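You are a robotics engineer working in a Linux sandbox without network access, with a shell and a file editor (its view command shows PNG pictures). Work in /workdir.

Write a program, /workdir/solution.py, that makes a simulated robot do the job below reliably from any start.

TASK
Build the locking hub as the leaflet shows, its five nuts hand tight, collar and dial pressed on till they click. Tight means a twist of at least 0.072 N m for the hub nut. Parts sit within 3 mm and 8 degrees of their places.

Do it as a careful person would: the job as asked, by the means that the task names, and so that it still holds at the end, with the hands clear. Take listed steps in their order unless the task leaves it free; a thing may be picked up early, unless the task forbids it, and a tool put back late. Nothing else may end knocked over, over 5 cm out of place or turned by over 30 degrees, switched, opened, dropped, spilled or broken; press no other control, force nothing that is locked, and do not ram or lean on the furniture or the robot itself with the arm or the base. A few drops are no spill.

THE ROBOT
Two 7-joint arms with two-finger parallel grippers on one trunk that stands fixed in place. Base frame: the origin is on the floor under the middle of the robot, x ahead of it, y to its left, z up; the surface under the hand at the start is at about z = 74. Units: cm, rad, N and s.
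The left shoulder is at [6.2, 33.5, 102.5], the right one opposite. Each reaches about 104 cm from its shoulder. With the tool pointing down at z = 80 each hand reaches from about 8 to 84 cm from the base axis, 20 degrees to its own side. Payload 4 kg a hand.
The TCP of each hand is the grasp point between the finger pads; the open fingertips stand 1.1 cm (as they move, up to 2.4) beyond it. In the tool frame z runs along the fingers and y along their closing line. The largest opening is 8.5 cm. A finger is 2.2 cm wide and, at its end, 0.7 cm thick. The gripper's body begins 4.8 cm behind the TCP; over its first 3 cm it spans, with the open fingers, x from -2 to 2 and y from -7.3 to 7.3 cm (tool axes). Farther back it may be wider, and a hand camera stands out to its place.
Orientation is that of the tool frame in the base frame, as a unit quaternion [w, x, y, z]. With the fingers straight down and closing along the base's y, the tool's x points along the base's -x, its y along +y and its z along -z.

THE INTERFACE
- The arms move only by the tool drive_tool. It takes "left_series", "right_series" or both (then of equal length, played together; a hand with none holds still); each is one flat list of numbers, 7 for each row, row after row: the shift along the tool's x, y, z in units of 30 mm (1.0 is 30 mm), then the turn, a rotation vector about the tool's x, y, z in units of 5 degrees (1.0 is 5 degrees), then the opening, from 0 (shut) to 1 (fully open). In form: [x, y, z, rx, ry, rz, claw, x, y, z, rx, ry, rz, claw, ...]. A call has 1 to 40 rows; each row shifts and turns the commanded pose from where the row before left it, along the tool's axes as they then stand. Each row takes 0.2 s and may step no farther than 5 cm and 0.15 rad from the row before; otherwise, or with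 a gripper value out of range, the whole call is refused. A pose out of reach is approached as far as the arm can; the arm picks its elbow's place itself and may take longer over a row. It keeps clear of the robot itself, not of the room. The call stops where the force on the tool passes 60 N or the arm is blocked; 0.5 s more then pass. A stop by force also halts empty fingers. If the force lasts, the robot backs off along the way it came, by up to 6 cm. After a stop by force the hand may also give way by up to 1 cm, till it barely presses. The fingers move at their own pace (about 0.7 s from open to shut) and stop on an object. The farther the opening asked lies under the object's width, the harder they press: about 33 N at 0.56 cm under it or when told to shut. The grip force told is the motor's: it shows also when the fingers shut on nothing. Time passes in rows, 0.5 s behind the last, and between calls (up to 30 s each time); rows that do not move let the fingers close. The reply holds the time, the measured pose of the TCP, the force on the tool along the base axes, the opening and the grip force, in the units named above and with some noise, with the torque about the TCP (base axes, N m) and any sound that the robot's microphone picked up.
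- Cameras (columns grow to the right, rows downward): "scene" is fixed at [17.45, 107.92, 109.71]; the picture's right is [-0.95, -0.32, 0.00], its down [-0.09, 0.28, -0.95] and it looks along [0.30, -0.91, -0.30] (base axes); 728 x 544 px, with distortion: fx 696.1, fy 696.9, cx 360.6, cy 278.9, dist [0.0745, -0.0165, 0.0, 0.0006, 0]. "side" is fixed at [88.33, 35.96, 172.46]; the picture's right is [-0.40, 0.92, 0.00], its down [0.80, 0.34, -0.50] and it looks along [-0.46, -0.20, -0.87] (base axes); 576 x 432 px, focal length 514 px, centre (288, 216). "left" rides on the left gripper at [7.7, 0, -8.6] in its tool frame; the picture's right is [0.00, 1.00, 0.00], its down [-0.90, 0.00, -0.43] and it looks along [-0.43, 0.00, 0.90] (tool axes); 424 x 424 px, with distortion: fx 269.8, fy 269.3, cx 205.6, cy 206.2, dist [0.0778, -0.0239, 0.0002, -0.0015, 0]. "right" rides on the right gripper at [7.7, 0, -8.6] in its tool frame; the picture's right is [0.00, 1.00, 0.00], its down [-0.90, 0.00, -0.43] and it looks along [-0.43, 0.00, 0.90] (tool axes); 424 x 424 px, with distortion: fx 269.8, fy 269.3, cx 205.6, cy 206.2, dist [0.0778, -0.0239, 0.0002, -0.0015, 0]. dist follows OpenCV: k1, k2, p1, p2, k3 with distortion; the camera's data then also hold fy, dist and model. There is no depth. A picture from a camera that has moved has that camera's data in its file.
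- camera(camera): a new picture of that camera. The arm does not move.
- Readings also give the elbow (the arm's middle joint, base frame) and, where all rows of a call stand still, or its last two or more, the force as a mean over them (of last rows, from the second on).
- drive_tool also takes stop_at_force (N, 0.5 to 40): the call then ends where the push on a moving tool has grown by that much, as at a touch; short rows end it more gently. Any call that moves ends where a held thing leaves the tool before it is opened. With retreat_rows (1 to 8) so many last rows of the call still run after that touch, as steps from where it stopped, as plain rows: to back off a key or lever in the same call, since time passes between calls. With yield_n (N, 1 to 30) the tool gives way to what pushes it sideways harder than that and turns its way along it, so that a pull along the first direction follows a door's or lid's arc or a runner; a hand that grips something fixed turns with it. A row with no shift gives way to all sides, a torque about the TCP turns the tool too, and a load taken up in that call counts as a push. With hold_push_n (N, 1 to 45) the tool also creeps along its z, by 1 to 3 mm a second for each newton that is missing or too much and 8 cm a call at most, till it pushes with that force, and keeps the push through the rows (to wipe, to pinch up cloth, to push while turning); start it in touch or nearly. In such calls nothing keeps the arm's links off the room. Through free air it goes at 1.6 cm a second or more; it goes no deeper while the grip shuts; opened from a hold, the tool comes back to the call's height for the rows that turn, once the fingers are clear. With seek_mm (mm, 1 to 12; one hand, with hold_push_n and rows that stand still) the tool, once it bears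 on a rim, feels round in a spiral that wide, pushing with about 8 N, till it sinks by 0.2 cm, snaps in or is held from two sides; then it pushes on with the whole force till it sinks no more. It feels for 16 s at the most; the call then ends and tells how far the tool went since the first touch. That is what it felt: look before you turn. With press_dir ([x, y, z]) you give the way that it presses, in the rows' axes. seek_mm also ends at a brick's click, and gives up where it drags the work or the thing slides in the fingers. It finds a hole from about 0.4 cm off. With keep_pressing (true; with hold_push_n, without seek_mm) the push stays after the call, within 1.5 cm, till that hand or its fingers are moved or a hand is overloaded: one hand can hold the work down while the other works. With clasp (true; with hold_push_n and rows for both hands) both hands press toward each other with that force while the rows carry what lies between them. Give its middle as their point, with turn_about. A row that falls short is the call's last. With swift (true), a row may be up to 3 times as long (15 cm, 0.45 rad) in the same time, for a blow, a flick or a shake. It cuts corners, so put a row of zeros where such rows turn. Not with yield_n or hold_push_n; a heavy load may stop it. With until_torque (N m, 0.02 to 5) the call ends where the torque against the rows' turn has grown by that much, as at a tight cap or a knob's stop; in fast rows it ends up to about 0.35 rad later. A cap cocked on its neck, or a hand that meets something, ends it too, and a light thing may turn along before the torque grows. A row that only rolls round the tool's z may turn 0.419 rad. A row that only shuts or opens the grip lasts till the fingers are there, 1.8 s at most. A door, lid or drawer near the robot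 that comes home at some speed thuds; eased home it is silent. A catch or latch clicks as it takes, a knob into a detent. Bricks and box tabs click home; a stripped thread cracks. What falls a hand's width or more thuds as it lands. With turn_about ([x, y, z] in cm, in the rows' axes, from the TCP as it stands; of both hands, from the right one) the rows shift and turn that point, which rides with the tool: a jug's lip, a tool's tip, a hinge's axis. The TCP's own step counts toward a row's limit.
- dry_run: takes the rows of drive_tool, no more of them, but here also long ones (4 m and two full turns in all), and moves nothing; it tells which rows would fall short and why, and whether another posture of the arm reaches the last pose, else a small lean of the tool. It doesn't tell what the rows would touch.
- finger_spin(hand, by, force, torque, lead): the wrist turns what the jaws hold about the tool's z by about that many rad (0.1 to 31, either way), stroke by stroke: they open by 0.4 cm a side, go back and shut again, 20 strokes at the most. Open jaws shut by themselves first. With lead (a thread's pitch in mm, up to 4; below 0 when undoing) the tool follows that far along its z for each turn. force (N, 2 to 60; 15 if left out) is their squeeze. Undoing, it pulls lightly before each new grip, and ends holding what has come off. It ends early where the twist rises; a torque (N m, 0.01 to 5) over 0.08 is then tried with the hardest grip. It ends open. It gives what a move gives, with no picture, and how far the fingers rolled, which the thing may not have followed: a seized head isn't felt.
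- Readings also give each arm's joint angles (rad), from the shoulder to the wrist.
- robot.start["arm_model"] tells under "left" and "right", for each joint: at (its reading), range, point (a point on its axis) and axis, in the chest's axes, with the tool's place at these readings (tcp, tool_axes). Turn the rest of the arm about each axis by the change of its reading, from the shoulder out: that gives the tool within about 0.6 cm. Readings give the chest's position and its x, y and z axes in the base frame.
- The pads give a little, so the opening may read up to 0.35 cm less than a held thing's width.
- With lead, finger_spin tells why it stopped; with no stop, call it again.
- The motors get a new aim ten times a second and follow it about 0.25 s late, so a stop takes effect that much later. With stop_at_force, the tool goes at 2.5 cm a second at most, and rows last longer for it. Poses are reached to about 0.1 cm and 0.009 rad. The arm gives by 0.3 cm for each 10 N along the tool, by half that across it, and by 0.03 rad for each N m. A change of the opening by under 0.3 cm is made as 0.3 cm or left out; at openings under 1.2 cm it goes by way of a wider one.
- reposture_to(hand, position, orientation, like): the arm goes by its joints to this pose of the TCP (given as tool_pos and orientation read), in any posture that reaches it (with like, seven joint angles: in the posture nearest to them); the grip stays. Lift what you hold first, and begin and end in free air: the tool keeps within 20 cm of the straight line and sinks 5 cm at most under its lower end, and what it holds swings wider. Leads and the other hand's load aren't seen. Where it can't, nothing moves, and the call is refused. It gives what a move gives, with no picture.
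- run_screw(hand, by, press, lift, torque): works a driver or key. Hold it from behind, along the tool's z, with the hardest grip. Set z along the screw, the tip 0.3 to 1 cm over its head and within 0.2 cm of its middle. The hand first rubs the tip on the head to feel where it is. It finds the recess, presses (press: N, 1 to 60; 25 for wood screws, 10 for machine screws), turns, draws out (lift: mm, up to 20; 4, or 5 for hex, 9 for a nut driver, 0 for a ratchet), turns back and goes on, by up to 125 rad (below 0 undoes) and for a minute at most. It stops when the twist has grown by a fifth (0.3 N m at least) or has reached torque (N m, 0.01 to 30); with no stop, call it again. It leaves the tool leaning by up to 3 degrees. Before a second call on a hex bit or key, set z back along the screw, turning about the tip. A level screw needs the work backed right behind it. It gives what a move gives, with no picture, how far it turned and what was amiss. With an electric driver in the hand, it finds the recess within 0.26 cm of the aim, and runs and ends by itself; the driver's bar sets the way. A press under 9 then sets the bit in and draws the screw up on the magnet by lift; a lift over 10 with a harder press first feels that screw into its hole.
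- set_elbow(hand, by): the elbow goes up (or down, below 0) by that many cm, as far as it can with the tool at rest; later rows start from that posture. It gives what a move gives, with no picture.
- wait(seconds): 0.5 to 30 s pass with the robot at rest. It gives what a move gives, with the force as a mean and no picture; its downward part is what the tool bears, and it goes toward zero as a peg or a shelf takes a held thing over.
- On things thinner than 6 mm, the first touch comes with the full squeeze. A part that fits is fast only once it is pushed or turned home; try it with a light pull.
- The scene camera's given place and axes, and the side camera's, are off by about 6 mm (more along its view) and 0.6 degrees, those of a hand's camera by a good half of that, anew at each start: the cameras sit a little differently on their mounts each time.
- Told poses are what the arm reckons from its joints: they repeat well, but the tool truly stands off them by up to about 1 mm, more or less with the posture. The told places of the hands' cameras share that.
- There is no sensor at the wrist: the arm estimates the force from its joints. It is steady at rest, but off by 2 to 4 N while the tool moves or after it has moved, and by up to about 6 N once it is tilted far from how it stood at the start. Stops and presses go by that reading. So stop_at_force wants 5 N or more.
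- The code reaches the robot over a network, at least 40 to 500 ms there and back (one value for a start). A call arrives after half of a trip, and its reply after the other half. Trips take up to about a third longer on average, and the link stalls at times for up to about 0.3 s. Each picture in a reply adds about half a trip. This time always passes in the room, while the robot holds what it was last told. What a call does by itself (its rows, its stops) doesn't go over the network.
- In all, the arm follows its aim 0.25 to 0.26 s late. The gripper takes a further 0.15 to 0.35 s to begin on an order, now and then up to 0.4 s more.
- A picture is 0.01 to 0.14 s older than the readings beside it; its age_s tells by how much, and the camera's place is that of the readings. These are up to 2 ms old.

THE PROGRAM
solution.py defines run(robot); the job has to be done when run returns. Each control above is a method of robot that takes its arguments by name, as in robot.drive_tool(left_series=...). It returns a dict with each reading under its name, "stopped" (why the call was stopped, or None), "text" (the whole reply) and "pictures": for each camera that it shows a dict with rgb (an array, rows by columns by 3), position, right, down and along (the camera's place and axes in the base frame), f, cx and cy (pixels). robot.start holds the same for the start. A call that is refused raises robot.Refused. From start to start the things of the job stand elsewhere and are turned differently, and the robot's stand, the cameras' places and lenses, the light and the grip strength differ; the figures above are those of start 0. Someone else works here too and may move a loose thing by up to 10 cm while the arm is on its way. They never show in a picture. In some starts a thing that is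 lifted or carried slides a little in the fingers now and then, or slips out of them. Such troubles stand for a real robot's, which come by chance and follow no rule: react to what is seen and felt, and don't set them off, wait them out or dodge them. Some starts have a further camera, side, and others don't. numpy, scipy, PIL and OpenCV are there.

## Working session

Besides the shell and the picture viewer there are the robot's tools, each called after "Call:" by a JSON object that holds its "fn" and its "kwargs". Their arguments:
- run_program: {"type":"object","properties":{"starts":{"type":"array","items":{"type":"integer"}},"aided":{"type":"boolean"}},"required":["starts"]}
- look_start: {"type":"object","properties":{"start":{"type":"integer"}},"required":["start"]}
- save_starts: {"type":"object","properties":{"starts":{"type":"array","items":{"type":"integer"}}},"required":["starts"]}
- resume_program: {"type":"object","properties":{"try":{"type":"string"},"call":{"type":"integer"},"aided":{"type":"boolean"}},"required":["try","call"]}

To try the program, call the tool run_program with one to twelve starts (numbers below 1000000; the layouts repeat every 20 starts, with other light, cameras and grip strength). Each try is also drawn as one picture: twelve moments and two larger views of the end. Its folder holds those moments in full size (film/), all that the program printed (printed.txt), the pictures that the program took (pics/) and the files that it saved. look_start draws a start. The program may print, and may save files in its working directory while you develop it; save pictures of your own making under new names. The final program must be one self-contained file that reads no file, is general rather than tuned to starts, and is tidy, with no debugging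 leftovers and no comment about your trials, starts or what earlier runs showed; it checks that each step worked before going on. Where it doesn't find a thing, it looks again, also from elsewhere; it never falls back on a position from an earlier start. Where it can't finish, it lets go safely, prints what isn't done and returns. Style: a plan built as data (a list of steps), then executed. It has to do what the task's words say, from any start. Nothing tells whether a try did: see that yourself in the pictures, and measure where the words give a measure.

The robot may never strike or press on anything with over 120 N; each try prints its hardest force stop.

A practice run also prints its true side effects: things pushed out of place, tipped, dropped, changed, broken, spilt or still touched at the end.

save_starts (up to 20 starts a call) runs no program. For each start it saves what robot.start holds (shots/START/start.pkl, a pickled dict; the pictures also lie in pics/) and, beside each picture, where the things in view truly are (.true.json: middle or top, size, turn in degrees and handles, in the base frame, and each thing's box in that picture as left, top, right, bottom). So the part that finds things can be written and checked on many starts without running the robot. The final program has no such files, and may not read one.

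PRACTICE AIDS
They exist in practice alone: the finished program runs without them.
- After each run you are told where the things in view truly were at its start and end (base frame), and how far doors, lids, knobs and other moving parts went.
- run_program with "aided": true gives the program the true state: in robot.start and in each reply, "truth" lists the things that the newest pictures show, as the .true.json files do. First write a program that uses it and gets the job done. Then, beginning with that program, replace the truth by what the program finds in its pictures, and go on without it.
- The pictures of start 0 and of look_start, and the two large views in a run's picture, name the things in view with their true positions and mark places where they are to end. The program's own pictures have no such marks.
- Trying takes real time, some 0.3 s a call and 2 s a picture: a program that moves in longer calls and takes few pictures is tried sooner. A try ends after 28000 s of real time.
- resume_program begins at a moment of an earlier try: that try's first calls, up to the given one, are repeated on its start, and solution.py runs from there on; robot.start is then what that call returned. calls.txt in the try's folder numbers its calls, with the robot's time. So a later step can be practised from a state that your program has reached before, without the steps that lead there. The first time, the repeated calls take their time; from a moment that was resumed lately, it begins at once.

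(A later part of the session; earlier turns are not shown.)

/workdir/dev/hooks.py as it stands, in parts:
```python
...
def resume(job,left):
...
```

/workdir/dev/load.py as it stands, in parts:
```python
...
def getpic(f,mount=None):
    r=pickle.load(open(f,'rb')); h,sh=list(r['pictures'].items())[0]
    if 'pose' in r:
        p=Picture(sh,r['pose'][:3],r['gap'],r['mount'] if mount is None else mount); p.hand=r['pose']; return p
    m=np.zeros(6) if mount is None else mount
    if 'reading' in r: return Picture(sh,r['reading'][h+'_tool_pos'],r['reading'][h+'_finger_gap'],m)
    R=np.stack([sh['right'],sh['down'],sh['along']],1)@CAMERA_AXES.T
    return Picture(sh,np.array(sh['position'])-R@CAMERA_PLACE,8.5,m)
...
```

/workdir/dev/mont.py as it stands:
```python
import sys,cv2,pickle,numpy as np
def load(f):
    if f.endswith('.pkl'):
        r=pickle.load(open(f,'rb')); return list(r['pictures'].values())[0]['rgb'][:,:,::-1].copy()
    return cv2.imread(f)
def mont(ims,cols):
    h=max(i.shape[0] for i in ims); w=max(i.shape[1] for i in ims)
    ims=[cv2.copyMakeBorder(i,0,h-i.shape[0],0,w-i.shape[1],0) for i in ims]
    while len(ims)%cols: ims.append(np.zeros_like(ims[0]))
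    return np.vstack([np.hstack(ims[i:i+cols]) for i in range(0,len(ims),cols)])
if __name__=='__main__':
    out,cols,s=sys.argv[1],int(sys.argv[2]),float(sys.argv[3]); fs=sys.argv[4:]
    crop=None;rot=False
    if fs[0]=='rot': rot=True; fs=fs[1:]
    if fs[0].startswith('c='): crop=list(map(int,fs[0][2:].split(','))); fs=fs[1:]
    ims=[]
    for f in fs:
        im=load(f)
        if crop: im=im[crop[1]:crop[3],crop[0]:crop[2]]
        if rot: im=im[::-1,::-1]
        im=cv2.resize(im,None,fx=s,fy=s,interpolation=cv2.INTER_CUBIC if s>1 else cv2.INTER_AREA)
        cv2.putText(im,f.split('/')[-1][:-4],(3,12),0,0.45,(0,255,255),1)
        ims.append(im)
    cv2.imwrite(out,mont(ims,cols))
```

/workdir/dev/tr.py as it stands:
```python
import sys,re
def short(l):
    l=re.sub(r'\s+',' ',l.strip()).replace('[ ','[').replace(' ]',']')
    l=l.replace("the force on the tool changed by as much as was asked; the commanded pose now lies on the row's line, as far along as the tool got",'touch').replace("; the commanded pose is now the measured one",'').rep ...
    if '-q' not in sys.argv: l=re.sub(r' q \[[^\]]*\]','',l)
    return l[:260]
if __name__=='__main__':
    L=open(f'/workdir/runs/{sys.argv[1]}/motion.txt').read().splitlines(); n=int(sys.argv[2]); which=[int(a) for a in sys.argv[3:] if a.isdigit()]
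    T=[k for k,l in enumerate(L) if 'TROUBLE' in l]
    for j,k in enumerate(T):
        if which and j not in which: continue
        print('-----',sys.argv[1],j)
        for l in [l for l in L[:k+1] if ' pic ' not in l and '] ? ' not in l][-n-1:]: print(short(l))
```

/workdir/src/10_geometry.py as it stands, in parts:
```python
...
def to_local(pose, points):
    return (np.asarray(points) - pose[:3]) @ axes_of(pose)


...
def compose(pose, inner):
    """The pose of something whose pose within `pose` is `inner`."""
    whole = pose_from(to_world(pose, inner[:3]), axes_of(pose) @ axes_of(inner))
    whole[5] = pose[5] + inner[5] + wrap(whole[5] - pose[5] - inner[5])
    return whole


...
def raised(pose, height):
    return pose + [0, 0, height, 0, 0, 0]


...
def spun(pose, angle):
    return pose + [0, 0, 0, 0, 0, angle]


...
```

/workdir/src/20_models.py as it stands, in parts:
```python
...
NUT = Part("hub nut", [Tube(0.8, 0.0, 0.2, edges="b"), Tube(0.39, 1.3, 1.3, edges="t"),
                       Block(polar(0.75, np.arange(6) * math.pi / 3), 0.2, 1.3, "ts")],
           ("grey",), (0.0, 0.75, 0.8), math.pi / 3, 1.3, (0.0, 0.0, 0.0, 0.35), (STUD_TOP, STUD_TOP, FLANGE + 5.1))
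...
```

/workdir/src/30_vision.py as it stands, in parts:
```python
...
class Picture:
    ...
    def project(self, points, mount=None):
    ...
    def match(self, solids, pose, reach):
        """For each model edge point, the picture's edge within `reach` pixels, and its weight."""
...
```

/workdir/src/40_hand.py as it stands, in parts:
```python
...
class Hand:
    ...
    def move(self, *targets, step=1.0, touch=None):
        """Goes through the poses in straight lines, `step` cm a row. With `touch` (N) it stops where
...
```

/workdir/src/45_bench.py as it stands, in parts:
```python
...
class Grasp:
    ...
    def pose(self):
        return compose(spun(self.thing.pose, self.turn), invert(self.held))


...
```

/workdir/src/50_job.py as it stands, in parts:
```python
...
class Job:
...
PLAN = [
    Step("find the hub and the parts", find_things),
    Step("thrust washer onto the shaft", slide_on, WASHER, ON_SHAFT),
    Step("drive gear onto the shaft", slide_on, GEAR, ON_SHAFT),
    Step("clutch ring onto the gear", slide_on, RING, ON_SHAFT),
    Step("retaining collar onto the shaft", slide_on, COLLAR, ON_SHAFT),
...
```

```bash
cd /workdir/dev && for s in 75 76 78 80 73; do python tr.py 016_start$s 10 0; done | cut -c1-230; python tr.py 016_start78 10 1 2| cut -c1-230
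```

```text
----- 016_start75 0
# [88] spin [51.95 5.87 0.587 0.001 0.004 -2.486] 0.0 the jaws are shut, and hold nothing
c316 t456.4 r pose [51.95 5.87 87.69 0.001 0.004 -2.486] err [0.031 -0.177 1.052 0.001 0.004 -1.227] gap 0.0 F [-1.2, -1.2, -1.2] 29.4 spin | fingers rolled: 0.0 strokes: 0 stopped: the jaws are shut, and hold nothing
# [88] spin [51.95 5.87 0.587 0.001 0.004 -2.486] 0.0 the jaws are shut, and hold nothing
c317 t458.6 r pose [51.95 5.87 87.69 0.001 0.004 -2.486] err [0.031 -0.177 1.052 0.001 0.004 -1.227] gap 0.0 F [-1.4, -1.2, -1.2] 29.3 spin | fingers rolled: 0.0 strokes: 0 stopped: the jaws are shut, and hold nothing
# [88] spin [51.95 5.87 0.587 0.001 0.004 -2.486] 0.0 the jaws are shut, and hold nothing
c318 t460.7 r pose [51.95 5.87 87.69 0.001 0.004 -2.486] err [0.031 -0.177 1.052 0.001 0.004 -1.227] gap 0.0 F [-1.3, -1.1, -1.5] 29.5 spin | fingers rolled: 0.0 strokes: 0 stopped: the jaws are shut, and hold nothing
# [88] spin [51.95 5.87 0.587 0.001 0.004 -2.486] 0.0 the jaws are shut, and hold nothing
c319 t461.9 r pose [51.97 5.85 90.16 0.001 0.004 -2.486] err [0.02 -0.02 -0.03 0. 0. 0.] gap 0.0 F [-1.2, 0.0, -2.2] 29.6 {} |
c320 t464.9 r pose [52.07 5.98 90.52 -0.003 -0.001 -1.134] err [0.045 0.023 0.02 -0.003 -0.001 -0.004] gap 8.51 F [0.3, -0.5, -1.1] 0.0 {} |
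# [89] seated hub nut [-0.001 0.003 -0.139 -0.002 -0. 0.27] 0.411
## call 321 t 464.9 tighten nut 1 TROUBLE the nut did not come tight on its seat
----- 016_start76 0
c405 t1232.0 r pose [50.74 -3.35 79.68 -0.004 0.002 -0.206] err [-0.067 0.013 -0.073 -0.004 0.002 0.002] gap 2.59 F [2.8, 0.6, -0.3] 0.1 {'stop_at_force': 8} |
c406 t1233.2 r pose [50.86 -3.43 78.13 0.003 0.008 -0.216] err [0.053 -0.067 -0.023 0.003 0.008 -0.008] gap 2.59 F [-0.3, -0.1, 0.2] 0.1 {'stop_at_force': 8} |
# [109] seen hub nut [50.835 -3.412 73.995 0. 0. -0.298] [0.029 -0.048] 0.709
c408 t1234.9 r pose [50.85 -3.43 76.92 0.002 -0.002 -0.297] err [0.015 -0.018 0.117 0.002 -0.002 0.001] gap 2.59 F [0.7, 0.0, -0.4] 0.0 {'stop_at_force': 8} |
c409 t1236.2 r pose [50.86 -3.43 76.91 0.002 -0.002 -0.297] err [0.025 -0.018 0.107 0.002 -0.002 0.001] gap 1.32 F [0.8, 0.0, -0.4] 29.5 {} |
c410 t1237.5 r pose [50.79 -3.4 78.35 0.002 -0. -0.297] err [-0.07 0.03 -0.06 0. 0.002 -0.] gap 1.32 F [0.9, -0.7, -1.3] 29.8 {} |
# true in hand [-0.085 -0.031 -2.8] tilt 0 yaw 1.554
# [110] held [0.062 -0.012 -2.908 0. -0.013 -0.002] 0.594 1.32
c412 t1239.1 r pose [50.77 -3.4 81.55 0.002 -0. -0.297] err [-0.02 -0. 0.032 0. 0. 0.] gap 1.32 F [0.0, -0.2, -1.6] 29.6 {} |
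c413 t1241.3 r pose [49.92 4.87 88.89 -0.003 -0.005 -0.959] err [0.899 -3.637 -1.098 -0.003 -0.005 0.294] gap 0.0 F [1.1, -0.4, 0.3] 23.0 {} | heard: thud stopped in row 8 (right hand): the held thing left the tool
## call 413 t 1241.3 nut onto stud 4 TROUBLE the fingers are 0.0 cm apart, which does not fit the hub nut
----- 016_start78 0
c166 t289.9 l pose [46.64 50.87 79.45 0.001 -0.003 2.023] err [-0.064 0.025 -0.062 0.001 -0.003 -0.002] gap 4.76 F [-1.0, 1.2, 0.8] 0.1 {'stop_at_force': 8} |
c167 t291.3 l pose [46.71 50.87 77.89 0.001 -0.003 2.023] err [0.006 0.025 -0.022 0.001 -0.003 -0.002] gap 4.76 F [-1.0, 0.8, 0.1] 0.0 {'stop_at_force': 8} |
# [49] seen hub cover [43.461 49.235 74.07 0. 0. -0.184] [0.042 -0.008] 0.673
c169 t293.3 l pose [46.74 50.76 76.58 0.001 0.002 2.017] err [-0.02 -0.047 0.068 0.001 0.002 0.002] gap 4.76 F [-1.1, -0.1, 0.2] 0.1 {'stop_at_force': 8} |
c170 t295.3 l pose [46.78 50.76 76.61 0.001 0.002 2.017] err [0.02 -0.047 0.098 0.001 0.002 0.002] gap 3.44 F [-1.0, 0.4, -0.9] 38.3 {} |
c171 t296.6 l pose [46.76 50.75 78.13 0.002 -0.001 2.017] err [-0.02 -0.01 0.02 0.001 -0.003 0.] gap 3.44 F [-1.7, 1.5, -1.2] 38.8 {} |
# true in hand [0.007 3.613 -2.624] tilt 0 yaw 0.042
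# [50] held [-0.039 3.69 -2.578 0.001 -0.01 1.583] 0.608 3.44
c173 t298.3 l pose [46.82 50.79 81.23 0.002 -0.001 2.017] err [0.06 0.04 -0.013 0. 0. 0.] gap 3.44 F [0.0, -0.2, -2.3] 37.4 {} |
c174 t300.8 l pose [53.05 40.1 81.67 -0.001 0.001 1.69] err [-2.415 31.265 -7.99 0.007 -0.004 0.768] gap 2.12 F [-0.9, 0.2, -1.5] 1.1 {} | stopped in row 10 (left hand): the held thing left the tool
## call 174 t 300.8 hub cover over the studs TROUBLE the fingers are 2.1 cm apart, which does not fit the hub cover
----- 016_start80 0
c401 t1226.1 l pose [37.79 16.77 87.79 0.004 0. 0.981] err [-0.147 -0.031 -0.045 0.004 0. -0.007] gap 2.64 F [1.5, 1.4, 1.9] 0.1 {} |
c402 t1229.1 l pose [38. 16.75 81.74 0.002 0.001 0.992] err [0.063 -0.051 -0.012 0.002 0.001 0.004] gap 2.64 F [1.1, -0.4, 3.4] 0.1 {'stop_at_force': 8} |
# [108] seen hub nut [37.99 16.721 73.996 0. 0. -0.133] [0.053 -0.08] 0.733
# [108] grasp left [37.99 16.721 77.452 0. 0. 0.914] 4.687 True
c404 t1231.2 l pose [38.04 16.73 85.05 0.002 0.001 0.992] err [0.04 -0.02 0.045 0. 0. 0.] gap 2.64 F [1.0, 0.7, -0.1] 0.1 {} |
c405 t1232.1 l pose [37.94 16.77 85.07 -0.004 0. 0.913] err [-0.05 0.049 0.065 -0.004 0. -0.001] gap 2.64 F [1.6, 1.0, -0.1] 0.1 {} |
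c406 t1234.6 l pose [37.98 16.73 80.37 -0.005 0.002 0.914] err [-0.01 0.009 -0.032 -0.005 0.002 -0.] gap 2.64 F [0.3, 0.8, 1.0] 0.2 {'stop_at_force': 8} |
c407 t1236.0 l pose [37.99 16.74 79.81 -0.001 -0.012 0.914] err [0. 0.019 1.008 -0.001 -0.012 -0.] gap 2.64 F [-2.5, 2.8, 2.8] 0.0 {'stop_at_force': 8} | stopped in row 2 (left hand): touch
# [109] seen hub nut [38.015 16.716 73.998 0. 0. -0.14] [0.025 -0.005] 0.789
c409 t1237.6 l pose [37.93 16.81 79.68 0.001 -0.011 0.916] err [-0.085 0.094 2.228 0.001 -0.011 0.009] gap 2.64 F [-2.2, 3.6, 4.2] 0.0 {'stop_at_force': 8} | stopped in row 3 (left hand): touch
## call 409 t 1237.6 nut onto stud 4 TROUBLE the fingers met something beside the hub nut
----- 016_start73 0
c205 t329.6 r pose [56.84 6. 88.62 0. -0.003 -1.257] err [0.05 0.03 -0.085 -0.005 0.004 0.] gap 8.53 F [0.8, -0.1, 1.0] 0.0 {} |
c206 t330.7 r pose [56.91 5.92 90.6 0.003 0.005 -1.179] err [0.009 -0.061 0.1 0.003 0.005 0.001] gap 8.53 F [0.7, -0.4, 1.4] 0.2 {} |
# [59] seated stud spacer [0.001 -0.003 0.171 0.001 0. 0.] 0.595
## call 207 t 330.7 spacer onto stud 2
c208 t334.5 r pose [51.17 -13.96 83.96 0.002 -0.006 -2.418] err [-0.061 -0.012 0.016 0.002 -0.006 -0.004] gap 3.04 F [1.5, 0.4, 0.7] 0.0 {} |
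# [60] seen stud spacer [51.177 -13.961 77.003 0. 0. 4.587] [-0.054 -0.013] 0.47
# [60] grasp right [51.177 -13.961 79.294 0. 0. -2.413] 0.79 False
c210 t335.8 r pose [51.17 -13.95 81.98 -0.006 0.004 -2.416] err [-0.007 0.011 0.036 -0.006 0.004 -0.003] gap 3.04 F [0.6, 0.3, 1.0] 0.1 {} |
c211 t337.2 r pose [51.21 -13.94 80.3 0.003 0.003 -2.407] err [0.033 0.021 -0.044 0.003 0.003 0.006] gap 3.04 F [1.6, 1.2, 0.8] 0.1 {'stop_at_force': 8} |
# [61] seen stud spacer [51.191 -13.945 77.005 0. 0. 4.587] [0.014 0.016] 0.445
## call 212 t 337.2 spacer onto stud 2 TROUBLE the stud spacer is not where it was seen
----- 016_start78 1
c408 t1346.9 l pose [61.81 10.06 81.72 -0.003 0.005 2.595] err [-0.055 0.048 -0.034 -0.003 0.005 -0.003] gap 2.64 F [-1.6, -0.8, -0.1] 0.0 {'stop_at_force': 8} |
# [112] seen hub nut [62.073 10.256 73.989 0. 0. 0.477] [0.208 0.244] 0.864
# [112] grasp left [62.824 10.643 77.551 -0.046 0.089 3.619] 5.503 True
c410 t1349.1 l pose [61.84 10.03 83.86 -0.006 0.002 2.595] err [0.03 -0.03 0.086 -0.003 -0.003 0.] gap 2.64 F [-1.6, 0.9, -0.8] 0.0 {} |
c411 t1351.6 l pose [62.74 10.61 81.01 -0.039 0.091 3.625] err [-0.084 -0.033 -0.096 0.007 0.003 0.006] gap 2.64 F [-0.5, 1.9, 0.5] 0.0 {} |
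c412 t1352.5 l pose [62.85 10.76 80.51 -0.05 0.089 3.619] err [0.026 0.117 0.009 -0.004 -0. 0.] gap 2.64 F [-0.8, -0.6, 0.6] 0.1 {'stop_at_force': 8} |
c413 t1353.9 l pose [62.84 10.6 78.94 -0.048 0.087 3.616] err [0.016 -0.043 0.039 -0.002 -0.002 -0.002] gap 2.64 F [-0.7, -0.7, -1.9] 0.0 {'stop_at_force': 8} |
# [113] seen hub nut [62.01 10.195 73.997 0. 0. 0.364] [-0.063 -0.061] 0.808
c415 t1355.8 l pose [62.74 10.52 77.56 -0.03 0.096 3.506] err [-0.06 0.024 0.009 0.006 0.003 0.] gap 2.64 F [-1.2, 0.9, -2.0] 0.0 {'stop_at_force': 8} |
c416 t1357.3 l pose [62.84 10.46 77.66 -0.03 0.094 3.506] err [0.04 -0.036 0.109 0.006 0.001 0.] gap 0.0 F [-0.5, 0.9, 2.3] 29.0 {} |
## call 416 t 1357.3 nut onto stud 4 TROUBLE the fingers are 0.0 cm apart, which does not fit the hub nut
----- 016_start78 2
c439 t1409.4 l pose [61.85 9.93 81.77 -0.004 0.001 2.611] err [-0.089 0.024 0.018 -0.004 0.001 0.] gap 2.56 F [-1.2, 1.3, 1.0] 0.0 {'stop_at_force': 8} |
# [122] seen hub nut [61.996 10.231 73.988 0. 0. 0.466] [0.057 0.324] 0.898
# [122] grasp left [62.751 10.61 77.55 -0.045 0.089 3.607] 5.759 True
c441 t1411.3 l pose [61.88 9.9 83.24 -0.004 0.001 2.613] err [0.03 -0.03 0.044 -0. -0. 0.002] gap 2.56 F [-0.7, 0.2, -1.4] 0.0 {} |
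c442 t1413.9 l pose [62.78 10.57 81.21 -0.037 0.088 3.598] err [0.029 -0.04 0.101 0.008 -0.001 -0.009] gap 2.56 F [0.9, 0.8, -1.0] 0.2 {} |
c443 t1414.9 l pose [62.73 10.61 80.43 -0.046 0.092 3.608] err [-0.021 -0. -0.07 -0.002 0.002 0.001] gap 2.56 F [0.6, 0.8, -0.5] 0.1 {'stop_at_force': 8} |
c444 t1416.2 l pose [62.79 10.6 78.94 -0.046 0.092 3.608] err [0.039 -0.01 0.04 -0.002 0.002 0.001] gap 2.56 F [0.2, -0.1, -0.8] 0.1 {'stop_at_force': 8} |
# [123] seen hub nut [61.957 10.153 73.998 0. 0. 0.555] [-0.039 -0.078] 0.793
c446 t1418.3 l pose [62.68 10.56 77.51 -0.057 0.084 3.695] err [0.005 -0.038 -0.04 -0.004 -0.001 -0.001] gap 2.56 F [-0.4, 0.7, 0.1] 0.1 {'stop_at_force': 8} |
c447 t1419.6 l pose [62.73 10.59 77.66 -0.055 0.082 3.695] err [0.055 -0.008 0.11 -0.002 -0.003 -0.001] gap 0.0 F [0.4, 1.3, 4.0] 28.7 {} |
## call 447 t 1419.6 nut onto stud 4 TROUBLE the fingers are 0.0 cm apart, which does not fit the hub nut
```

```bash
cd /workdir/dev && python tr.py 016_start75 40 0 | head -30 | cut -c1-240; grep -n "true in hand\|held \[" ../runs/016_start74/motion.txt | sed -n '/\[11[0-4]\]/,+1p'; grep -n -A22 "\[112\] held" ../runs/016_start74/motion.txt | cut -c1-200
```

```text
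----- 016_start75 0
# [84] grasp right [40.301 -7.462 76.803 0. 0. -1.133] 0.037 False
c297 t409.9 r pose [40.26 -7.4 80.99 -0.003 0.002 -1.136] err [-0.041 0.062 -0.012 -0.003 0.002 -0.003] gap 2.6 F [-1.1, 0.5, -0.3] 0.0 {} |
c298 t411.1 r pose [40.29 -7.56 79.77 0.007 0. -1.136] err [-0.011 -0.098 0.017 0.007 0. -0.003] gap 2.6 F [-0.8, -1.8, 1.5] 0.0 {'stop_at_force': 8} |
c299 t412.3 r pose [40.29 -7.44 78.09 -0.001 -0.002 -1.127] err [-0.011 0.022 -0.063 -0.001 -0.002 0.006] gap 2.6 F [-0.9, -1.2, 1.7] 0.1 {'stop_at_force': 8} |
# [85] seen hub nut [40.303 -7.442 73.994 0. 0. -0.112] [0.002 0.02] 0.764
c301 t414.1 r pose [40.37 -7.4 76.79 0. 0. -1.158] err [0.067 0.042 -0.013 0. 0. 0.001] gap 2.6 F [0.1, -2.1, 1.2] 0.0 {'stop_at_force': 8} |
c302 t415.3 r pose [40.37 -7.41 76.79 0. 0. -1.165] err [0.067 0.032 -0.013 0. 0. -0.006] gap 1.32 F [-0.1, -2.0, 1.1] 37.1 {} |
c303 t416.5 r pose [40.32 -7.41 78.34 0. 0. -1.165] err [-0.05 0. 0.05 0. 0. -0.] gap 1.32 F [0.0, -1.4, -1.2] 37.4 {} |
# true in hand [-0.017 -0.014 -2.79] tilt 0 yaw 2.596
# true in hand [-4.249 -3.529 -4.39] tilt 0 yaw 1.811
# true in hand [2.417 5.143 -4.39] tilt 0 yaw 0.676
# [86] held [0.081 0.011 -2.785 -0. -0.007 0.006] 0.64 1.32
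c305 t417.9 r pose [40.35 -7.4 81.42 0. 0. -1.165] err [0.03 0.01 0.029 0. 0. 0.] gap 1.32 F [-2.8, -3.3, -1.2] 36.2 {} |
c306 t420.8 r pose [51.85 6.1 89.79 -0.003 0.002 -1.257] err [-0.14 0.069 -0.075 -0.003 0.002 0.009] gap 1.32 F [-0.9, -1.7, 0.5] 36.7 {} |
# true in hand [-0.021 -0.04 -2.84] tilt 0 yaw 2.601
# [87] held [0.076 0.023 -2.782 -0. -0.014 -0.002] 0.735 1.32
c308 t421.9 r pose [52.1 6. 89.09 -0.002 0.001 -1.265] err [0.12 -0.022 0.028 -0.002 0.001 -0.007] gap 1.32 F [-1.5, -0.3, 0.6] 37.0 {'stop_at_force': 8} |
# true in hand [-0.033 -0.092 -2.84] tilt 0 yaw 2.592
# [88] held [0.095 0.028 -2.78 -0. -0.026 -0.001] 0.816 1.32
# [88] hub now [-0.05 0.008 -0.021 0. 0. 0.] 0.72
c310 t423.4 r pose [51.85 6.05 88.44 -0.001 -0.009 -1.257] err [-0.069 0.003 0.002 -0.001 -0.009 0.002] gap 1.32 F [-0.1, -0.6, -1.9] 36.2 {'stop_at_force': 8} |
c311 t424.6 r pose [51.97 6.05 88.03 0.008 0.001 -1.257] err [0.051 0.003 -0.008 0.008 0.001 0.002] gap 1.32 F [0.8, -0.9, -1.0] 37.0 {'stop_at_force': 8} |
# [88] miss [0.051 0.003 -0.008 0.008 0.001 0.002]
c312 t426.0 r pose [51.92 6.2 87.79 0.014 0.005 -1.254] err [0.001 0.153 1.152 0.014 0.005 0.005] gap 1.28 F [0.6, 2.8, -3.1] 36.5 {'stop_at_force': 6} | stopped in row 4 (right hand): touch
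# [88] touch [0.001 0.153 0.732 0.014 0.005 0.005]
c313 t450.1 r pose [51.96 5.87 87.69 0.001 0.004 -2.486] err [0.041 -0.177 1.052 0.001 0.004 -1.227] gap 0.0 F [-1.3, -1.2, -1.2] 29.8 spin | heard: thud fingers rolled: 4.363 strokes: 2 stopped: the grip shut on nothing
## call 313 t 450.1 tighten nut 1
c314 t452.2 r pose [51.95 5.87 87.69 0.001 0.004 -2.486] err [0.031 -0.177 1.052 0.001 0.004 -1.227] gap 0.0 F [-1.5, -1.1, -1.4] 29.6 spin | fingers rolled: 0.0 strokes: 0 stopped: the jaws are shut, and hold nothing
# [88] spin [51.95 5.87 0.587 0.001 0.004 -2.486] 0.0 the jaws are shut, and hold nothing
688:# [110] held [ 0.689  0.014 -2.869  0.     0.008 -0.001] 0.622 1.27
709:# true in hand [-0.065  0.071 -2.94 ] tilt 0 yaw -0.52
710:# [113] held [ 0.021 -0.015 -2.898  0.     0.003  0.003] 0.618 1.27
714:# true in hand [ 4.878  1.775 -5.683] tilt 0 yaw -3.008
717:# [114] held [-0.006 -0.008 -2.898 -0.    -0.002  0.008] 0.752 1.27
720:# true in hand [ 4.913  1.701 -4.807] tilt 0 yaw -2.997
```

View /workdir/runs/016_start75/film.png

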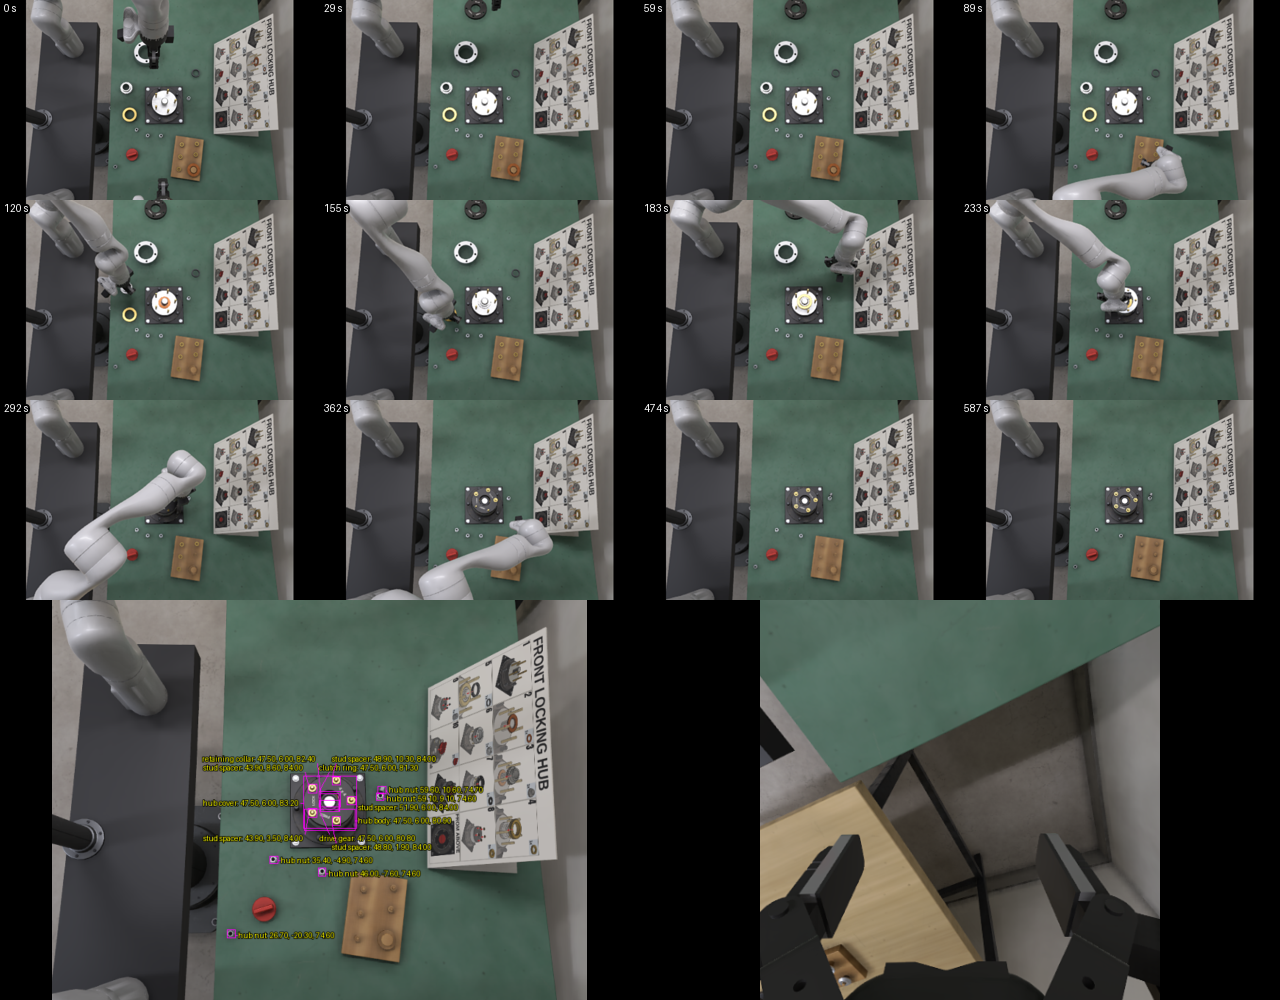

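```bash
cd /workdir/dev && cat load.py | head -40; cat > sl.py <<'E'
import sys,glob,pickle,re,numpy as np
from load import *
np.set_printoptions(suppress=True,precision=2,linewidth=200)
for d in sorted(sum([glob.glob(f'/workdir/runs/{a}*') for a in sys.argv[1:]],[])):
    prev=None; odd={}
    for f in sorted(glob.glob(d+'/p*.pkl')):
        r=pickle.load(open(f,'rb')); T=r['truth'] or []
        for t in T:
            if t.get('tilt') and t['tilt']>3: odd.setdefault((t['name'],tuple(np.round(t['centre'][:2]))),(f[-7:-4],t['centre'],t['tilt']))
        if r['part']:
            c=[t for t in T if t['name']==r['part']]
            c=sorted(c,key=lambda t:np.linalg.norm(np.array(t['centre'])-compose(r['pose'],r['held'])[:3]))
            if c and np.linalg.norm(np.array(c[0]['centre'])-compose(r['pose'],r['held'])[:3])<4:
                v=to_local(r['pose'],np.array(c[0]['centre']))
                if prev is not None and np.abs(v-prev).max()>0.17: print(d[-11:],f[-7:-4],r['part'],'slid',v-prev,c[0].get('tilt'))
                prev=v
        else: prev=None
    for k,v in odd.items(): print(d[-11:],k[0],v)
E
python sl.py 015 016; python - <<'E'
import pickle
r=pickle.load(open('/workdir/runs/016_start76/p120.pkl','rb'))
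for t in r['truth'][:4]: print(t)
E
```

```text
import glob,pickle,os
for _f in sorted(glob.glob('/workdir/src/[0-9]*.py')):
    exec(compile(open(_f).read(),_f,'exec'))
np.set_printoptions(suppress=True,linewidth=170,precision=3)
def dbg(*a): print(*[np.round(x,3) if isinstance(x,(np.ndarray,float)) else x for x in a])
def getpic(f,mount=None):
    r=pickle.load(open(f,'rb')); h,sh=list(r['pictures'].items())[0]
    if 'pose' in r:
        p=Picture(sh,r['pose'][:3],r['gap'],r['mount'] if mount is None else mount); p.hand=r['pose']; return p
    m=np.zeros(6) if mount is None else mount
    if 'reading' in r: return Picture(sh,r['reading'][h+'_tool_pos'],r['reading'][h+'_finger_gap'],m)
    R=np.stack([sh['right'],sh['down'],sh['along']],1)@CAMERA_AXES.T
    return Picture(sh,np.array(sh['position'])-R@CAMERA_PLACE,8.5,m)
def draw(pic,items,s=3,crop=None):
    im=cv2.resize(pic.rgb[:,:,::-1].astype(np.uint8),None,fx=s,fy=s,interpolation=cv2.INTER_CUBIC)
    allp=[]
    for (solids,pose),c in zip(items,[(0,0,255),(255,255,0),(255,0,255)]*20):
        _,px,_=pic.edges(solids,pose); allp.append(px)
        for u in (px+.5)*s-.5: im[int(round(u[1])),int(round(u[0]))]=c
        if s>3:
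            for u in (px+.5)*s-.5: cv2.circle(im,(int(round(u[0])),int(round(u[1]))),1,c,-1)
    if crop=='mask':
        m=cv2.resize(pic.clear,None,fx=s,fy=s,interpolation=cv2.INTER_NEAREST); im[m==0]//=2; im[m==0,0]+=80
    elif crop:
        a=allp[0]; c=((a.min(0)+a.max(0))/2*s).astype(int) if len(a) else np.array([212,212])*s
        im=cv2.getRectSubPix(im,(crop,crop),(float(c[0]),float(c[1])))
    return im
from mont import mont
015_start62 071 stud spacer slid [-0.18 -0.03  0.02] 0
015_start65 088 hub nut slid [-0.01  0.19  0.18] 0
016_start71 thrust washer ('021', [42.5, 1.1, 87.3], 4)
016_start71 hub body ('045', [59.7, 26.6, 75.7], 180)
016_start75 hub nut ('089', [59.6, 10.6, 74.7], 98)
016_start76 hub nut ('111', [53.5, -12.0, 74.7], 98)
{'name': 'thrust washer', 'centre': [52.5, 11.0, 79.4], 'size': [5.2, 5.2, 0.4], 'yaw': -58.0, 'tilt': 0, 'foot_top_z': [79.2, 79.6]}
{'name': 'drive gear', 'centre': [52.5, 11.0, 80.8], 'size': [5.6, 5.6, 2.4], 'yaw': -58.0, 'tilt': 0, 'foot_top_z': [79.6, 82.0]}
{'name': 'clutch ring', 'centre': [52.6, 11.0, 81.3], 'size': [6.4, 6.4, 1.4], 'yaw': 27.0, 'tilt': 0, 'foot_top_z': [80.6, 82.0]}
{'name': 'hub body', 'centre': [52.5, 11.0, 80.9], 'size': [10.7, 10.8, 3.4], 'yaw': -18.0, 'tilt': 0, 'foot_top_z': [79.2, 82.6]}
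```

```bash
cd /workdir/dev && python - <<'E'
import glob,re,numpy as np
for f in sorted(glob.glob('/workdir/runs/016*/motion.txt')):
    out=[];cur=None
    for l in open(f):
        m=re.match(r'# \[\d+\] touch \[([^\]]*)\]',l)
        if m:
            v=np.array(m.group(1).split(),float); cur=['(%.2f %.2f %.2f)'%tuple(v[:3])]; out.append(cur)
        m=re.search(r'fingers rolled: ([-\d.]+) strokes: (\d+)(.*)',l)
        if m and cur is not None and len(cur)<5: cur.append('%.1f/%s'%(float(m.group(1)),m.group(2)))
    for c in out: print(f.split('/')[-2][-2:],' '.join(c))
E
grep -n -A8 "touch \[" ../runs/016_start69/motion.txt | head -9 | cut -c1-420; python - <<'E'
import pickle
s=pickle.load(open('/workdir/shots/0/start.pkl','rb'))
print([j['range'] for j in s['arm_model']['right']['joints']] if 'joints' in s['arm_model']['right'] else s['arm_model']['right'].keys())
E
```

```text
69 (0.04 -0.05 0.73) 15.0/6 14.7/6 2.5/3 0.0/2
69 (0.02 -0.04 0.67) 15.0/6 14.8/6 2.5/3 0.0/2
69 (0.02 -0.09 0.77) 15.0/6 15.0/6 2.5/3 0.0/2
69 (0.05 -0.08 0.81) 15.0/6 14.7/6 2.5/3 0.0/2
69 (0.01 -0.05 0.65) 15.0/6 15.0/6 2.5/3 0.0/2
70 (0.02 -0.07 0.73) 14.8/6 15.7/6 2.1/3 0.0/2
70 (0.04 -0.02 0.74) 15.0/6 15.9/6 1.7/3 0.0/2
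70 (-0.01 0.05 0.65) 15.0/6 15.7/6 1.7/3 0.0/2
70 (-0.00 0.02 0.74) 14.8/6 15.7/6 2.1/3 0.0/2
70 (-0.01 0.03 0.70) 15.0/6 15.9/6 1.7/3 0.0/2
71 (-0.00 -0.04 0.78) 15.0/6 14.7/6 2.5/4 4.4/4
73 (0.02 -0.02 0.76) 15.0/6 14.3/6 3.4/4 0.0/2
73 (0.02 -0.00 0.71) 15.0/6 14.5/6 3.2/4 0.0/2
73 (-0.01 0.01 0.62) 14.5/6 15.7/6 2.5/3 0.0/2
73 (0.07 -0.24 0.73) 15.0/6 14.3/6 3.4/4 0.0/2
73 (0.02 -0.01 0.83) 15.0/6 14.7/6 2.5/3 0.0/2
74 (0.02 -0.02 0.76) 15.0/6 14.3/6 7.4/5 0.0/2
74 (0.03 -0.05 0.71) 15.0/6 15.7/6 1.7/3 0.0/2
74 (0.05 -0.04 0.85) 15.0/6 14.5/6 3.2/4 0.0/2
74 (0.03 -0.10 0.78) 15.0/6 14.1/6 5.6/4 0.0/2
74 (0.01 -0.02 0.66) 15.0/6 15.7/6 1.7/3 0.0/2
75 (0.00 0.15 0.73) 4.4/2 0.0/0 0.0/0 0.0/0
76 (0.03 0.07 0.67) 14.5/6 15.7/6 2.5/3 0.0/2
76 (-0.02 -0.08 0.72) 15.0/6 14.3/6 3.4/4 0.0/2
76 (-0.06 -0.02 0.81) 15.0/6 14.3/6 3.4/4 0.0/2
76 (0.03 0.01 0.77) 14.5/6 15.7/6 2.5/3 0.0/2
77 (0.00 -0.03 0.68) 15.0/6 14.5/6 3.2/4 0.0/2
77 (0.02 -0.10 0.64) 15.0/6 14.5/6 3.2/4 0.0/2
77 (0.01 -0.05 0.74) 15.0/6 14.7/6 2.5/3 0.0/2
77 (-0.05 -0.06 0.68) 15.0/6 14.3/6 3.4/4 0.0/2
77 (0.00 0.03 0.69) 14.8/6 15.7/6 2.1/3 0.0/2
78 (-0.01 -0.06 0.73) 15.0/6 14.3/6 3.4/4 0.0/2
78 (-0.01 0.01 0.78) 15.0/6 14.3/6 3.4/4 1.0/4
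78 (-0.05 0.02 0.76) 15.0/6 14.3/6 3.4/4 1.0/4
78 (-0.01 -0.03 0.84) 15.0/6 14.1/6 3.4/4 0.0/2
80 (0.01 0.01 0.74) 15.0/6 14.3/6 3.4/4 0.0/2
80 (0.01 -0.02 0.70) 15.0/6 14.3/6 3.4/4 0.0/2
80 (-0.03 -0.07 0.75) 15.0/6 14.5/6 3.2/4 0.0/2
80 (-0.01 -0.10 0.66) 15.0/6 14.1/6 3.4/4 0.0/2
520:# [88] touch [ 0.042 -0.051  0.732 -0.002  0.007  0.007]
521-c315 t494.1 r pose [46.85   1.16  87.5   -0.002  0.013 -3.724] err [-0.008  0.089  0.842 -0.002  0.013 -2.442] gap 2.11 F [-0.9, -1.3, -1.1] 0.0 q [0.838, 0.696, 0.255, 1.438, -0.195, 1.045, -1.121] spin | fingers rolled: 14.992 strokes: 6
522-## call 315 t 494.1 tighten nut 1 
523-c316 t554.8 r pose [46.94   1.    87.22   0.008  0.018 -5.825] err [ 0.082 -0.071  0.562  0.008  0.018 -4.543] gap 2.11 F [0.0, 0.0, -1.2] 0.0 q [1.073, 0.768, 0.702, 1.457, -0.541, 1.124, -2.95] spin | fingers rolled: 14.661 strokes: 6
524-# [88] spin [46.94   1.     0.117  0.008  0.018 -5.825] 14.661 None
525-c317 t580.5 r pose [46.93   1.01  87.24   0.008  0.012 -4.803] err [ 0.072 -0.061  0.582  0.008  0.012 -3.521] gap 2.11 F [0.1, -0.2, -1.9] 0.1 q [0.937, 0.712, 0.44, 1.459, -0.342, 1.051, -2.08] spin | fingers rolled: 2.496 strokes: 3 stopped: the twist at the wrist rose to the torque asked for
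526-# [88] spin [46.93   1.01   0.137  0.008  0.012 -4.803] 2.496 the twist at the wrist rose to the torque asked for
527-c318 t591.8 r pose [46.91   0.97  87.25   0.008  0.006 -4.894] err [ 0.052 -0.101  0.592  0.008  0.006 -3.612] gap 2.11 F [-1.5, -1.0, -3.5] 0.0 q [0.953, 0.712, 0.464, 1.464, -0.358, 1.049, -2.157] spin | fingers rolled: 0.017 strokes: 2 stopped: the twist at the wrist rose to the torque asked for
528-# [88] spin [46.91   0.97   0.147  0.008  0.006 -4.894] 0.017 the twist at the wrist rose to the torque asked for
dict_keys(['at', 'range', 'point', 'axis', 'slides', 'tcp', 'tool_axes'])
```

```bash
cd /workdir/dev && python - <<'E'
from load import *
ims=[]
for k,c in ((42,[45.2,21,76]),(48,[59.7,26.6,76]),(49,[59.7,26.6,76]),(50,[59.7,26.6,76])):
    p=getpic(f'/workdir/runs/016_start71/p{k:03d}.pkl'); u=p.project(np.array(c,float)); print(k,u)
    im=cv2.resize(p.rgb[:,:,::-1].astype(np.uint8),None,fx=2,fy=2,interpolation=cv2.INTER_CUBIC)
    ims.append(cv2.getRectSubPix(im,(400,400),(float(u[0]*2),float(u[1]*2))))
cv2.imwrite('a.png',mont(ims,4))
E
ls ../pics | head; ls ../runs
```

```text
42 [273.061 206.882]
48 [343.65   53.988]
49 [276.179 165.851]
50 [347.18  290.058]
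002_start0
003_start0
004_start0
005_start21
005_start22
005_start23
005_start24
005_start25
005_start26
005_start27
005_start28
005_start29
005_start31
005_start34
005_start39
006_start0
006_start20
006_start40
007_start0
008_start0
009_start0
010_start0
011_start0
012_start41
012_start42
012_start43
012_start44
012_start45
012_start46
012_start47
012_start48
012_start49
012_start50
012_start51
012_start52
013_start53
013_start54
013_start55
013_start56
013_start57
013_start58
013_start59
013_start60
014_start61
014_start62
014_start63
015_start62
015_start64
015_start65
015_start66
015_start67
015_start68
016_start69
016_start70
016_start71
016_start72
016_start73
016_start74
016_start75
016_start76
016_start77
016_start78
016_start79
016_start80
```

View /workdir/dev/a.png

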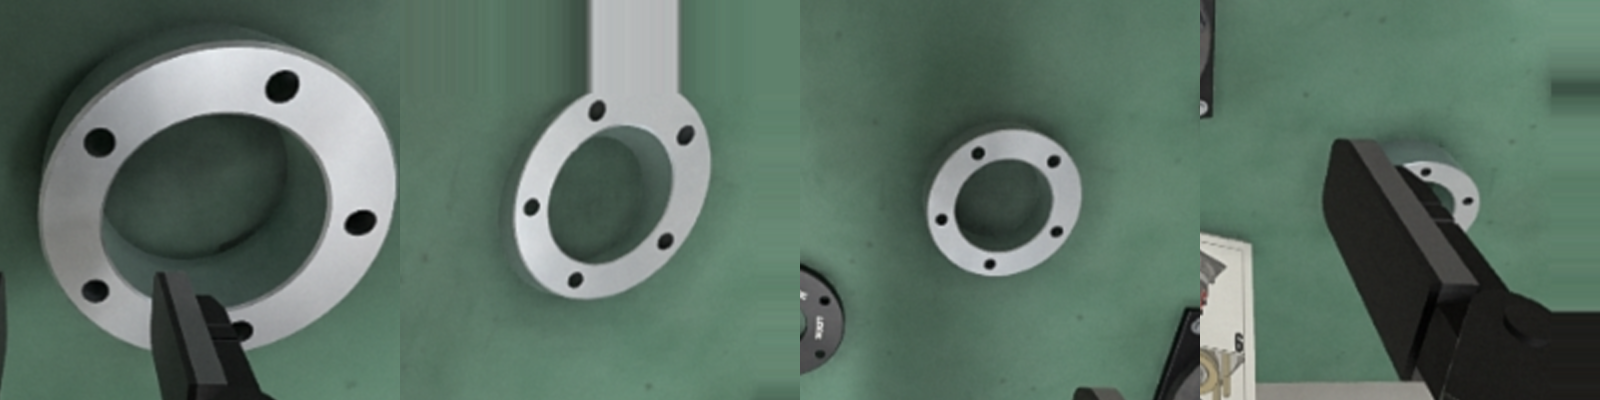

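```bash
cd /workdir && cat dev/build.py; grep -n "^## " runs/016_start75/motion.txt | tail -8; sed -n '293,296p;311,314p' runs/016_start75/calls.txt | cut -c1-200; python - <<'E'
import pickle
s=pickle.load(open('/workdir/shots/0/start.pkl','rb'))
print(s['arm_model']['right']['range'])
E
grep -n "c312 \|c313 " runs/016_start75/motion.txt | cut -c1-330
```

```text
import sys,glob
final='--final' in sys.argv
extra=[a for a in sys.argv[1:] if not a.startswith('--')]
fs=sorted(glob.glob('/workdir/src/[0-9]*.py'))
s=''.join(open(f).read() for f in fs)
if final: s=''.join(l for l in s.splitlines(True) if not l.rstrip().endswith('#DEV'))
else: s+='\n'+open('/workdir/dev/hooks.py').read()+''.join('\n'+open('/workdir/dev/'+e).read() for e in extra)
open('/workdir/solution.py','w').write(s.rstrip()+'\n')
compile(s,'solution.py','exec'); print(len(s.splitlines()),'lines')
445:## call 271 t 380.6 spacer onto stud 5 
485:## call 293 t 405.5 nut onto stud 1 
520:## call 313 t 450.1 tighten nut 1 
535:## call 321 t 464.9 tighten nut 1 TROUBLE the nut did not come tight on its seat
559:## call 335 t 499.1 tighten nut 1 
575:## call 344 t 523.4 tighten nut 1 TROUBLE the nut did not come tight on its seat
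599:## call 358 t 556.2 tighten nut 1 
615:## call 367 t 581.1 tighten nut 1 TROUBLE the nut did not come tight on its seat
293 405.6 s camera
294 407.9 s drive_tool
295 408.8 s drive_tool
296 408.9 s camera
311 424.6 s drive_tool
312 426.0 s drive_tool
313 450.1 s finger_spin
314 452.2 s finger_spin
[[-3.05433, 3.05433], [-2.19911, 2.19911], [-3.05433, 3.05433], [0.03491, 2.53073], [-3.05433, 3.05433], [-2.04204, 2.04204], [-3.05433, 3.05433]]
517:c312 t426.0 r pose [51.92   6.2   87.79   0.014  0.005 -1.254] err [0.001 0.153 1.152 0.014 0.005 0.005] gap 1.28 F [0.6, 2.8, -3.1] 36.5 q [0.609, 0.846, -0.19, 1.124, 0.14, 1.18, 1.098] {'stop_at_force': 6} | stopped in row 4 (right hand): the force on the tool changed by as much as was asked; the commanded pose now lies o
519:c313 t450.1 r pose [51.96   5.87  87.69   0.001  0.004 -2.486] err [ 0.041 -0.177  1.052  0.001  0.004 -1.227] gap 0.0 F [-1.3, -1.2, -1.2] 29.8 q [0.707, 0.836, 0.017, 1.126, -0.017, 1.183, -0.031] spin | heard: thud fingers rolled: 4.363 strokes: 2 stopped: the grip shut on nothing
```

```bash
cd /workdir && cat > dev/x1.py <<'E'
def run(robot):
    job=Job(robot); resume(job,PLAN); h=job.hands[0]; h.opening=0.0; h.part=NUT
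    p0=h.pose.copy()
    print('start',p0)
    for dx,dy,a in ((0,0,0.0),(0,0,0.5),(0,0,1.2),(0,0,2.5),(0,.15,1.2),(0,-.1,1.2),(0,-.2,1.2),(0,.3,1.2),(.15,.15,1.2),(-.15,.15,1.2),(0,.45,1.2)):
        top=p0+[dx,dy,0,0,0,0]
        h.move(raised(top,0.2),step=0.3); h.move(top,step=0.2); b=h.pose-top
        h.move(raised(top,-1.4),step=0.08,touch=6); t=h.pose.copy(); F=h.reply['right_wrist_force']
        if a: h.move(spun(t,-a)+[0,0,-0.05-a*0.02,0,0,0])
        u=h.pose.copy(); F2=h.reply['right_wrist_force']
        held=h.move(raised(u,1.5),step=0.1,touch=7)
        print((dx,dy,a),'before',b[:2],'touch',(t-top)[:5],F,'turned',(u-top)[:3],F2,'held',held,round(h.pose[2]-u[2],2),h.reply['right_wrist_force'],h.gap,h.sounds[-3:])
        if held:
            h.move(u,step=0.2); h.move(spun(u,a+0.5)+[0,0,0.15,0,0,0])
            print('   undone', not h.move(raised(h.pose,1.5),step=0.1,touch=7))
        h.move(np.r_[h.pose[:2],top[2]+0.8,0,0,top[5]])
E
python dev/build.py x1.py; echo /workdir/runs/016_start75/state0293.pkl > dev/resume.txt
```

```text
1268 lines
```

Call:
{"fn": "resume_program", "kwargs": {"try": "016_start75", "call": 311, "aided": true}}

```text
start 75: the program ran to its end; ended at 592 s after 83 calls; force stops 0; side effects: lh nut1 is still touched; picture: runs/017_start75/film.png
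truly, at the start (base frame, cm): thrust washer middle [59.1, -21.7, 77.2], turned -99.0 degrees; drive gear middle [30.6, 13.9, 75.2], turned -64.0 degrees; clutch ring middle [32.3, 1.7, 74.7], turned -83.0 degrees; hub body middle [39.4, 29.9, 75.7], turned -104.0 degrees; hub cover middle [44.0, 53.2, 74.6], turned 165.0 degrees; stud spacer middle [54.6, -11.5, 77.2], turned -99.0 degrees; stud spacer middle [53.8, -16.5, 77.2], turned -99.0 degrees; stud spacer middle [53.1, -21.4, 77.2], turned -99.0 degrees; stud spacer middle [60.9, -11.3, 77.2], turned -99.0 degrees; stud spacer middle [60.2, -15.6, 77.2], turned -99.0 degrees; retaining collar middle [62.2, 20.8, 74.4], turned 121.0 degrees; hub nut middle [40.2, -7.4, 74.6], turned 85.0 degrees; hub nut middle [58.6, 9.0, 74.6], turned -126.0 degrees; hub nut middle [35.4, -4.9, 74.6], turned 37.0 degrees; hub nut middle [46.0, -7.6, 74.6], turned -28.0 degrees; hub nut middle [26.7, -20.3, 74.6], turned 170.0 degrees
truly, at the end (base frame, cm): thrust washer middle [47.5, 6.0, 79.4], turned -58.0 degrees; drive gear middle [47.5, 6.0, 80.8], turned -41.0 degrees; clutch ring middle [47.5, 6.0, 81.3], turned -69.0 degrees; hub body middle [47.5, 6.0, 80.9], turned -90.0 degrees; hub cover middle [47.5, 6.0, 83.2], turned 126.0 degrees; stud spacer middle [43.9, 8.6, 84.0], turned -71.0 degrees; stud spacer middle [48.9, 10.3, 84.0], turned -86.0 degrees; stud spacer middle [48.8, 1.9, 84.0], turned -73.0 degrees; stud spacer middle [43.9, 3.5, 84.0], turned -86.0 degrees; stud spacer middle [51.9, 6.0, 84.0], turned -74.0 degrees; retaining collar middle [47.5, 6.0, 82.4], turned 112.0 degrees; hub nut middle [51.9, 6.3, 86.5], turned 77.0 degrees; hub nut middle [58.6, 9.0, 74.6], turned -126.0 degrees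; hub nut middle [35.4, -4.9, 74.6], turned 37.0 degrees; hub nut middle [46.0, -7.6, 74.6], turned -28.0 degrees; hub nut middle [26.7, -20.3, 74.6], turned 170.0 degrees
start [51.95   6.06  88.03   0.008  0.001 -1.257]
(0, 0, 0.0) before [0.   0.06] touch [ 0.02  -0.04  -0.27   0.002 -0.001] [0.5, 0.4, 0.2] turned [ 0.02 -0.04 -0.27] [0.5, 0.4, 0.2] held False 1.48 [0.6, 0.5, -1.7] 1.32 ['', '', '']
(0, 0, 0.5) before [0.06 0.  ] touch [ 0.02  -0.04  -0.25   0.     0.007] [-1.4, -0.4, -0.1] turned [ 0.06 -0.05 -0.26] [0.0, 0.2, 1.3] held True 0.0 [-0.8, 0.2, -0.3] 1.32 ['', '', '']
   undone True
(0, 0, 1.2) before [0.03 0.03] touch [ 0.02  -0.02  -0.19  -0.     0.003] [0.1, 0.5, -1.0] turned [ 0.09 -0.06 -0.22] [0.5, -2.0, 1.6] held True 0.0 [0.2, -0.6, -1.1] 1.28 ['', '', '']
   undone True
(0, 0, 2.5) before [ 0.03 -0.02] touch [ 0.01   0.03  -0.19   0.002  0.003] [-1.4, -2.0, 2.3] turned [ 0.14 -0.19 -0.24] [1.5, -3.1, 1.9] held True 0.0 [2.2, -1.3, 0.3] 1.28 ['', '', '']
   undone True
(0, 0.15, 1.2) before [ 0.02 -0.07] touch [ 0.    -0.06  -0.12  -0.002  0.004] [-0.6, 0.0, -0.5] turned [ 0.2  -0.11 -0.12] [0.6, -5.5, 1.0] held False 1.41 [-0.5, -1.3, 0.2] 1.28 ['', '', '']
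(0, -0.1, 1.2) before [-0.04  0.08] touch [ 0.01   0.08  -0.15   0.002 -0.001] [-0.5, -1.9, 1.2] turned [ 0.11  0.04 -0.16] [1.0, 0.7, 1.2] held True 0.0 [-0.2, 0.6, 0.2] 1.28 ['', '', '']
   undone True
(0, -0.2, 1.2) before [0.05 0.03] touch [-0.03   0.22   0.     0.007 -0.   ] [1.7, 0.4, -1.8] turned [ 0.    0.   -0.04] [-0.1, -1.4, -0.7] held False 1.44 [-1.7, 0.0, -3.1] 1.28 ['', '', '']
(0, 0.3, 1.2) before [-0.05  0.01] touch [ 0.01  0.08 -0.13  0.    0.  ] [0.2, -0.8, -0.3] turned [-0.02  0.08 -0.08] [-1.8, -3.1, 3.0] held False 1.36 [-1.0, -2.0, -1.7] 1.28 ['', '', '']
(0.15, 0.15, 1.2) before [-0.17 -0.08] touch [-0.17  -0.07  -0.18  -0.008  0.003] [-6.4, -2.6, 0.7] turned [ 0.06 -0.14 -0.2 ] [-3.5, -5.5, -1.2] held True 0.0 [-2.9, -3.9, -3.7] 1.28 ['', '', '']
   undone True
(-0.15, 0.15, 1.2) before [0.02 0.04] touch [ 0.1    0.02  -0.13  -0.001 -0.002] [-0.9, -1.5, 0.2] turned [ 0.39 -0.09 -0.15] [2.1, -2.1, -0.6] held True 0.0 [-1.7, -1.6, -1.6] 1.28 ['', '', '']
   undone True
(0, 0.45, 1.2) before [-0.04  0.  ] touch [-0.05   0.01  -0.07   0.001  0.002] [-3.0, -1.3, -0.4] turned [-0.02  0.01 -0.07] [-1.4, -1.2, 0.8] held False 1.41 [-2.5, 1.1, -2.3] 1.28 ['', '', '']
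```

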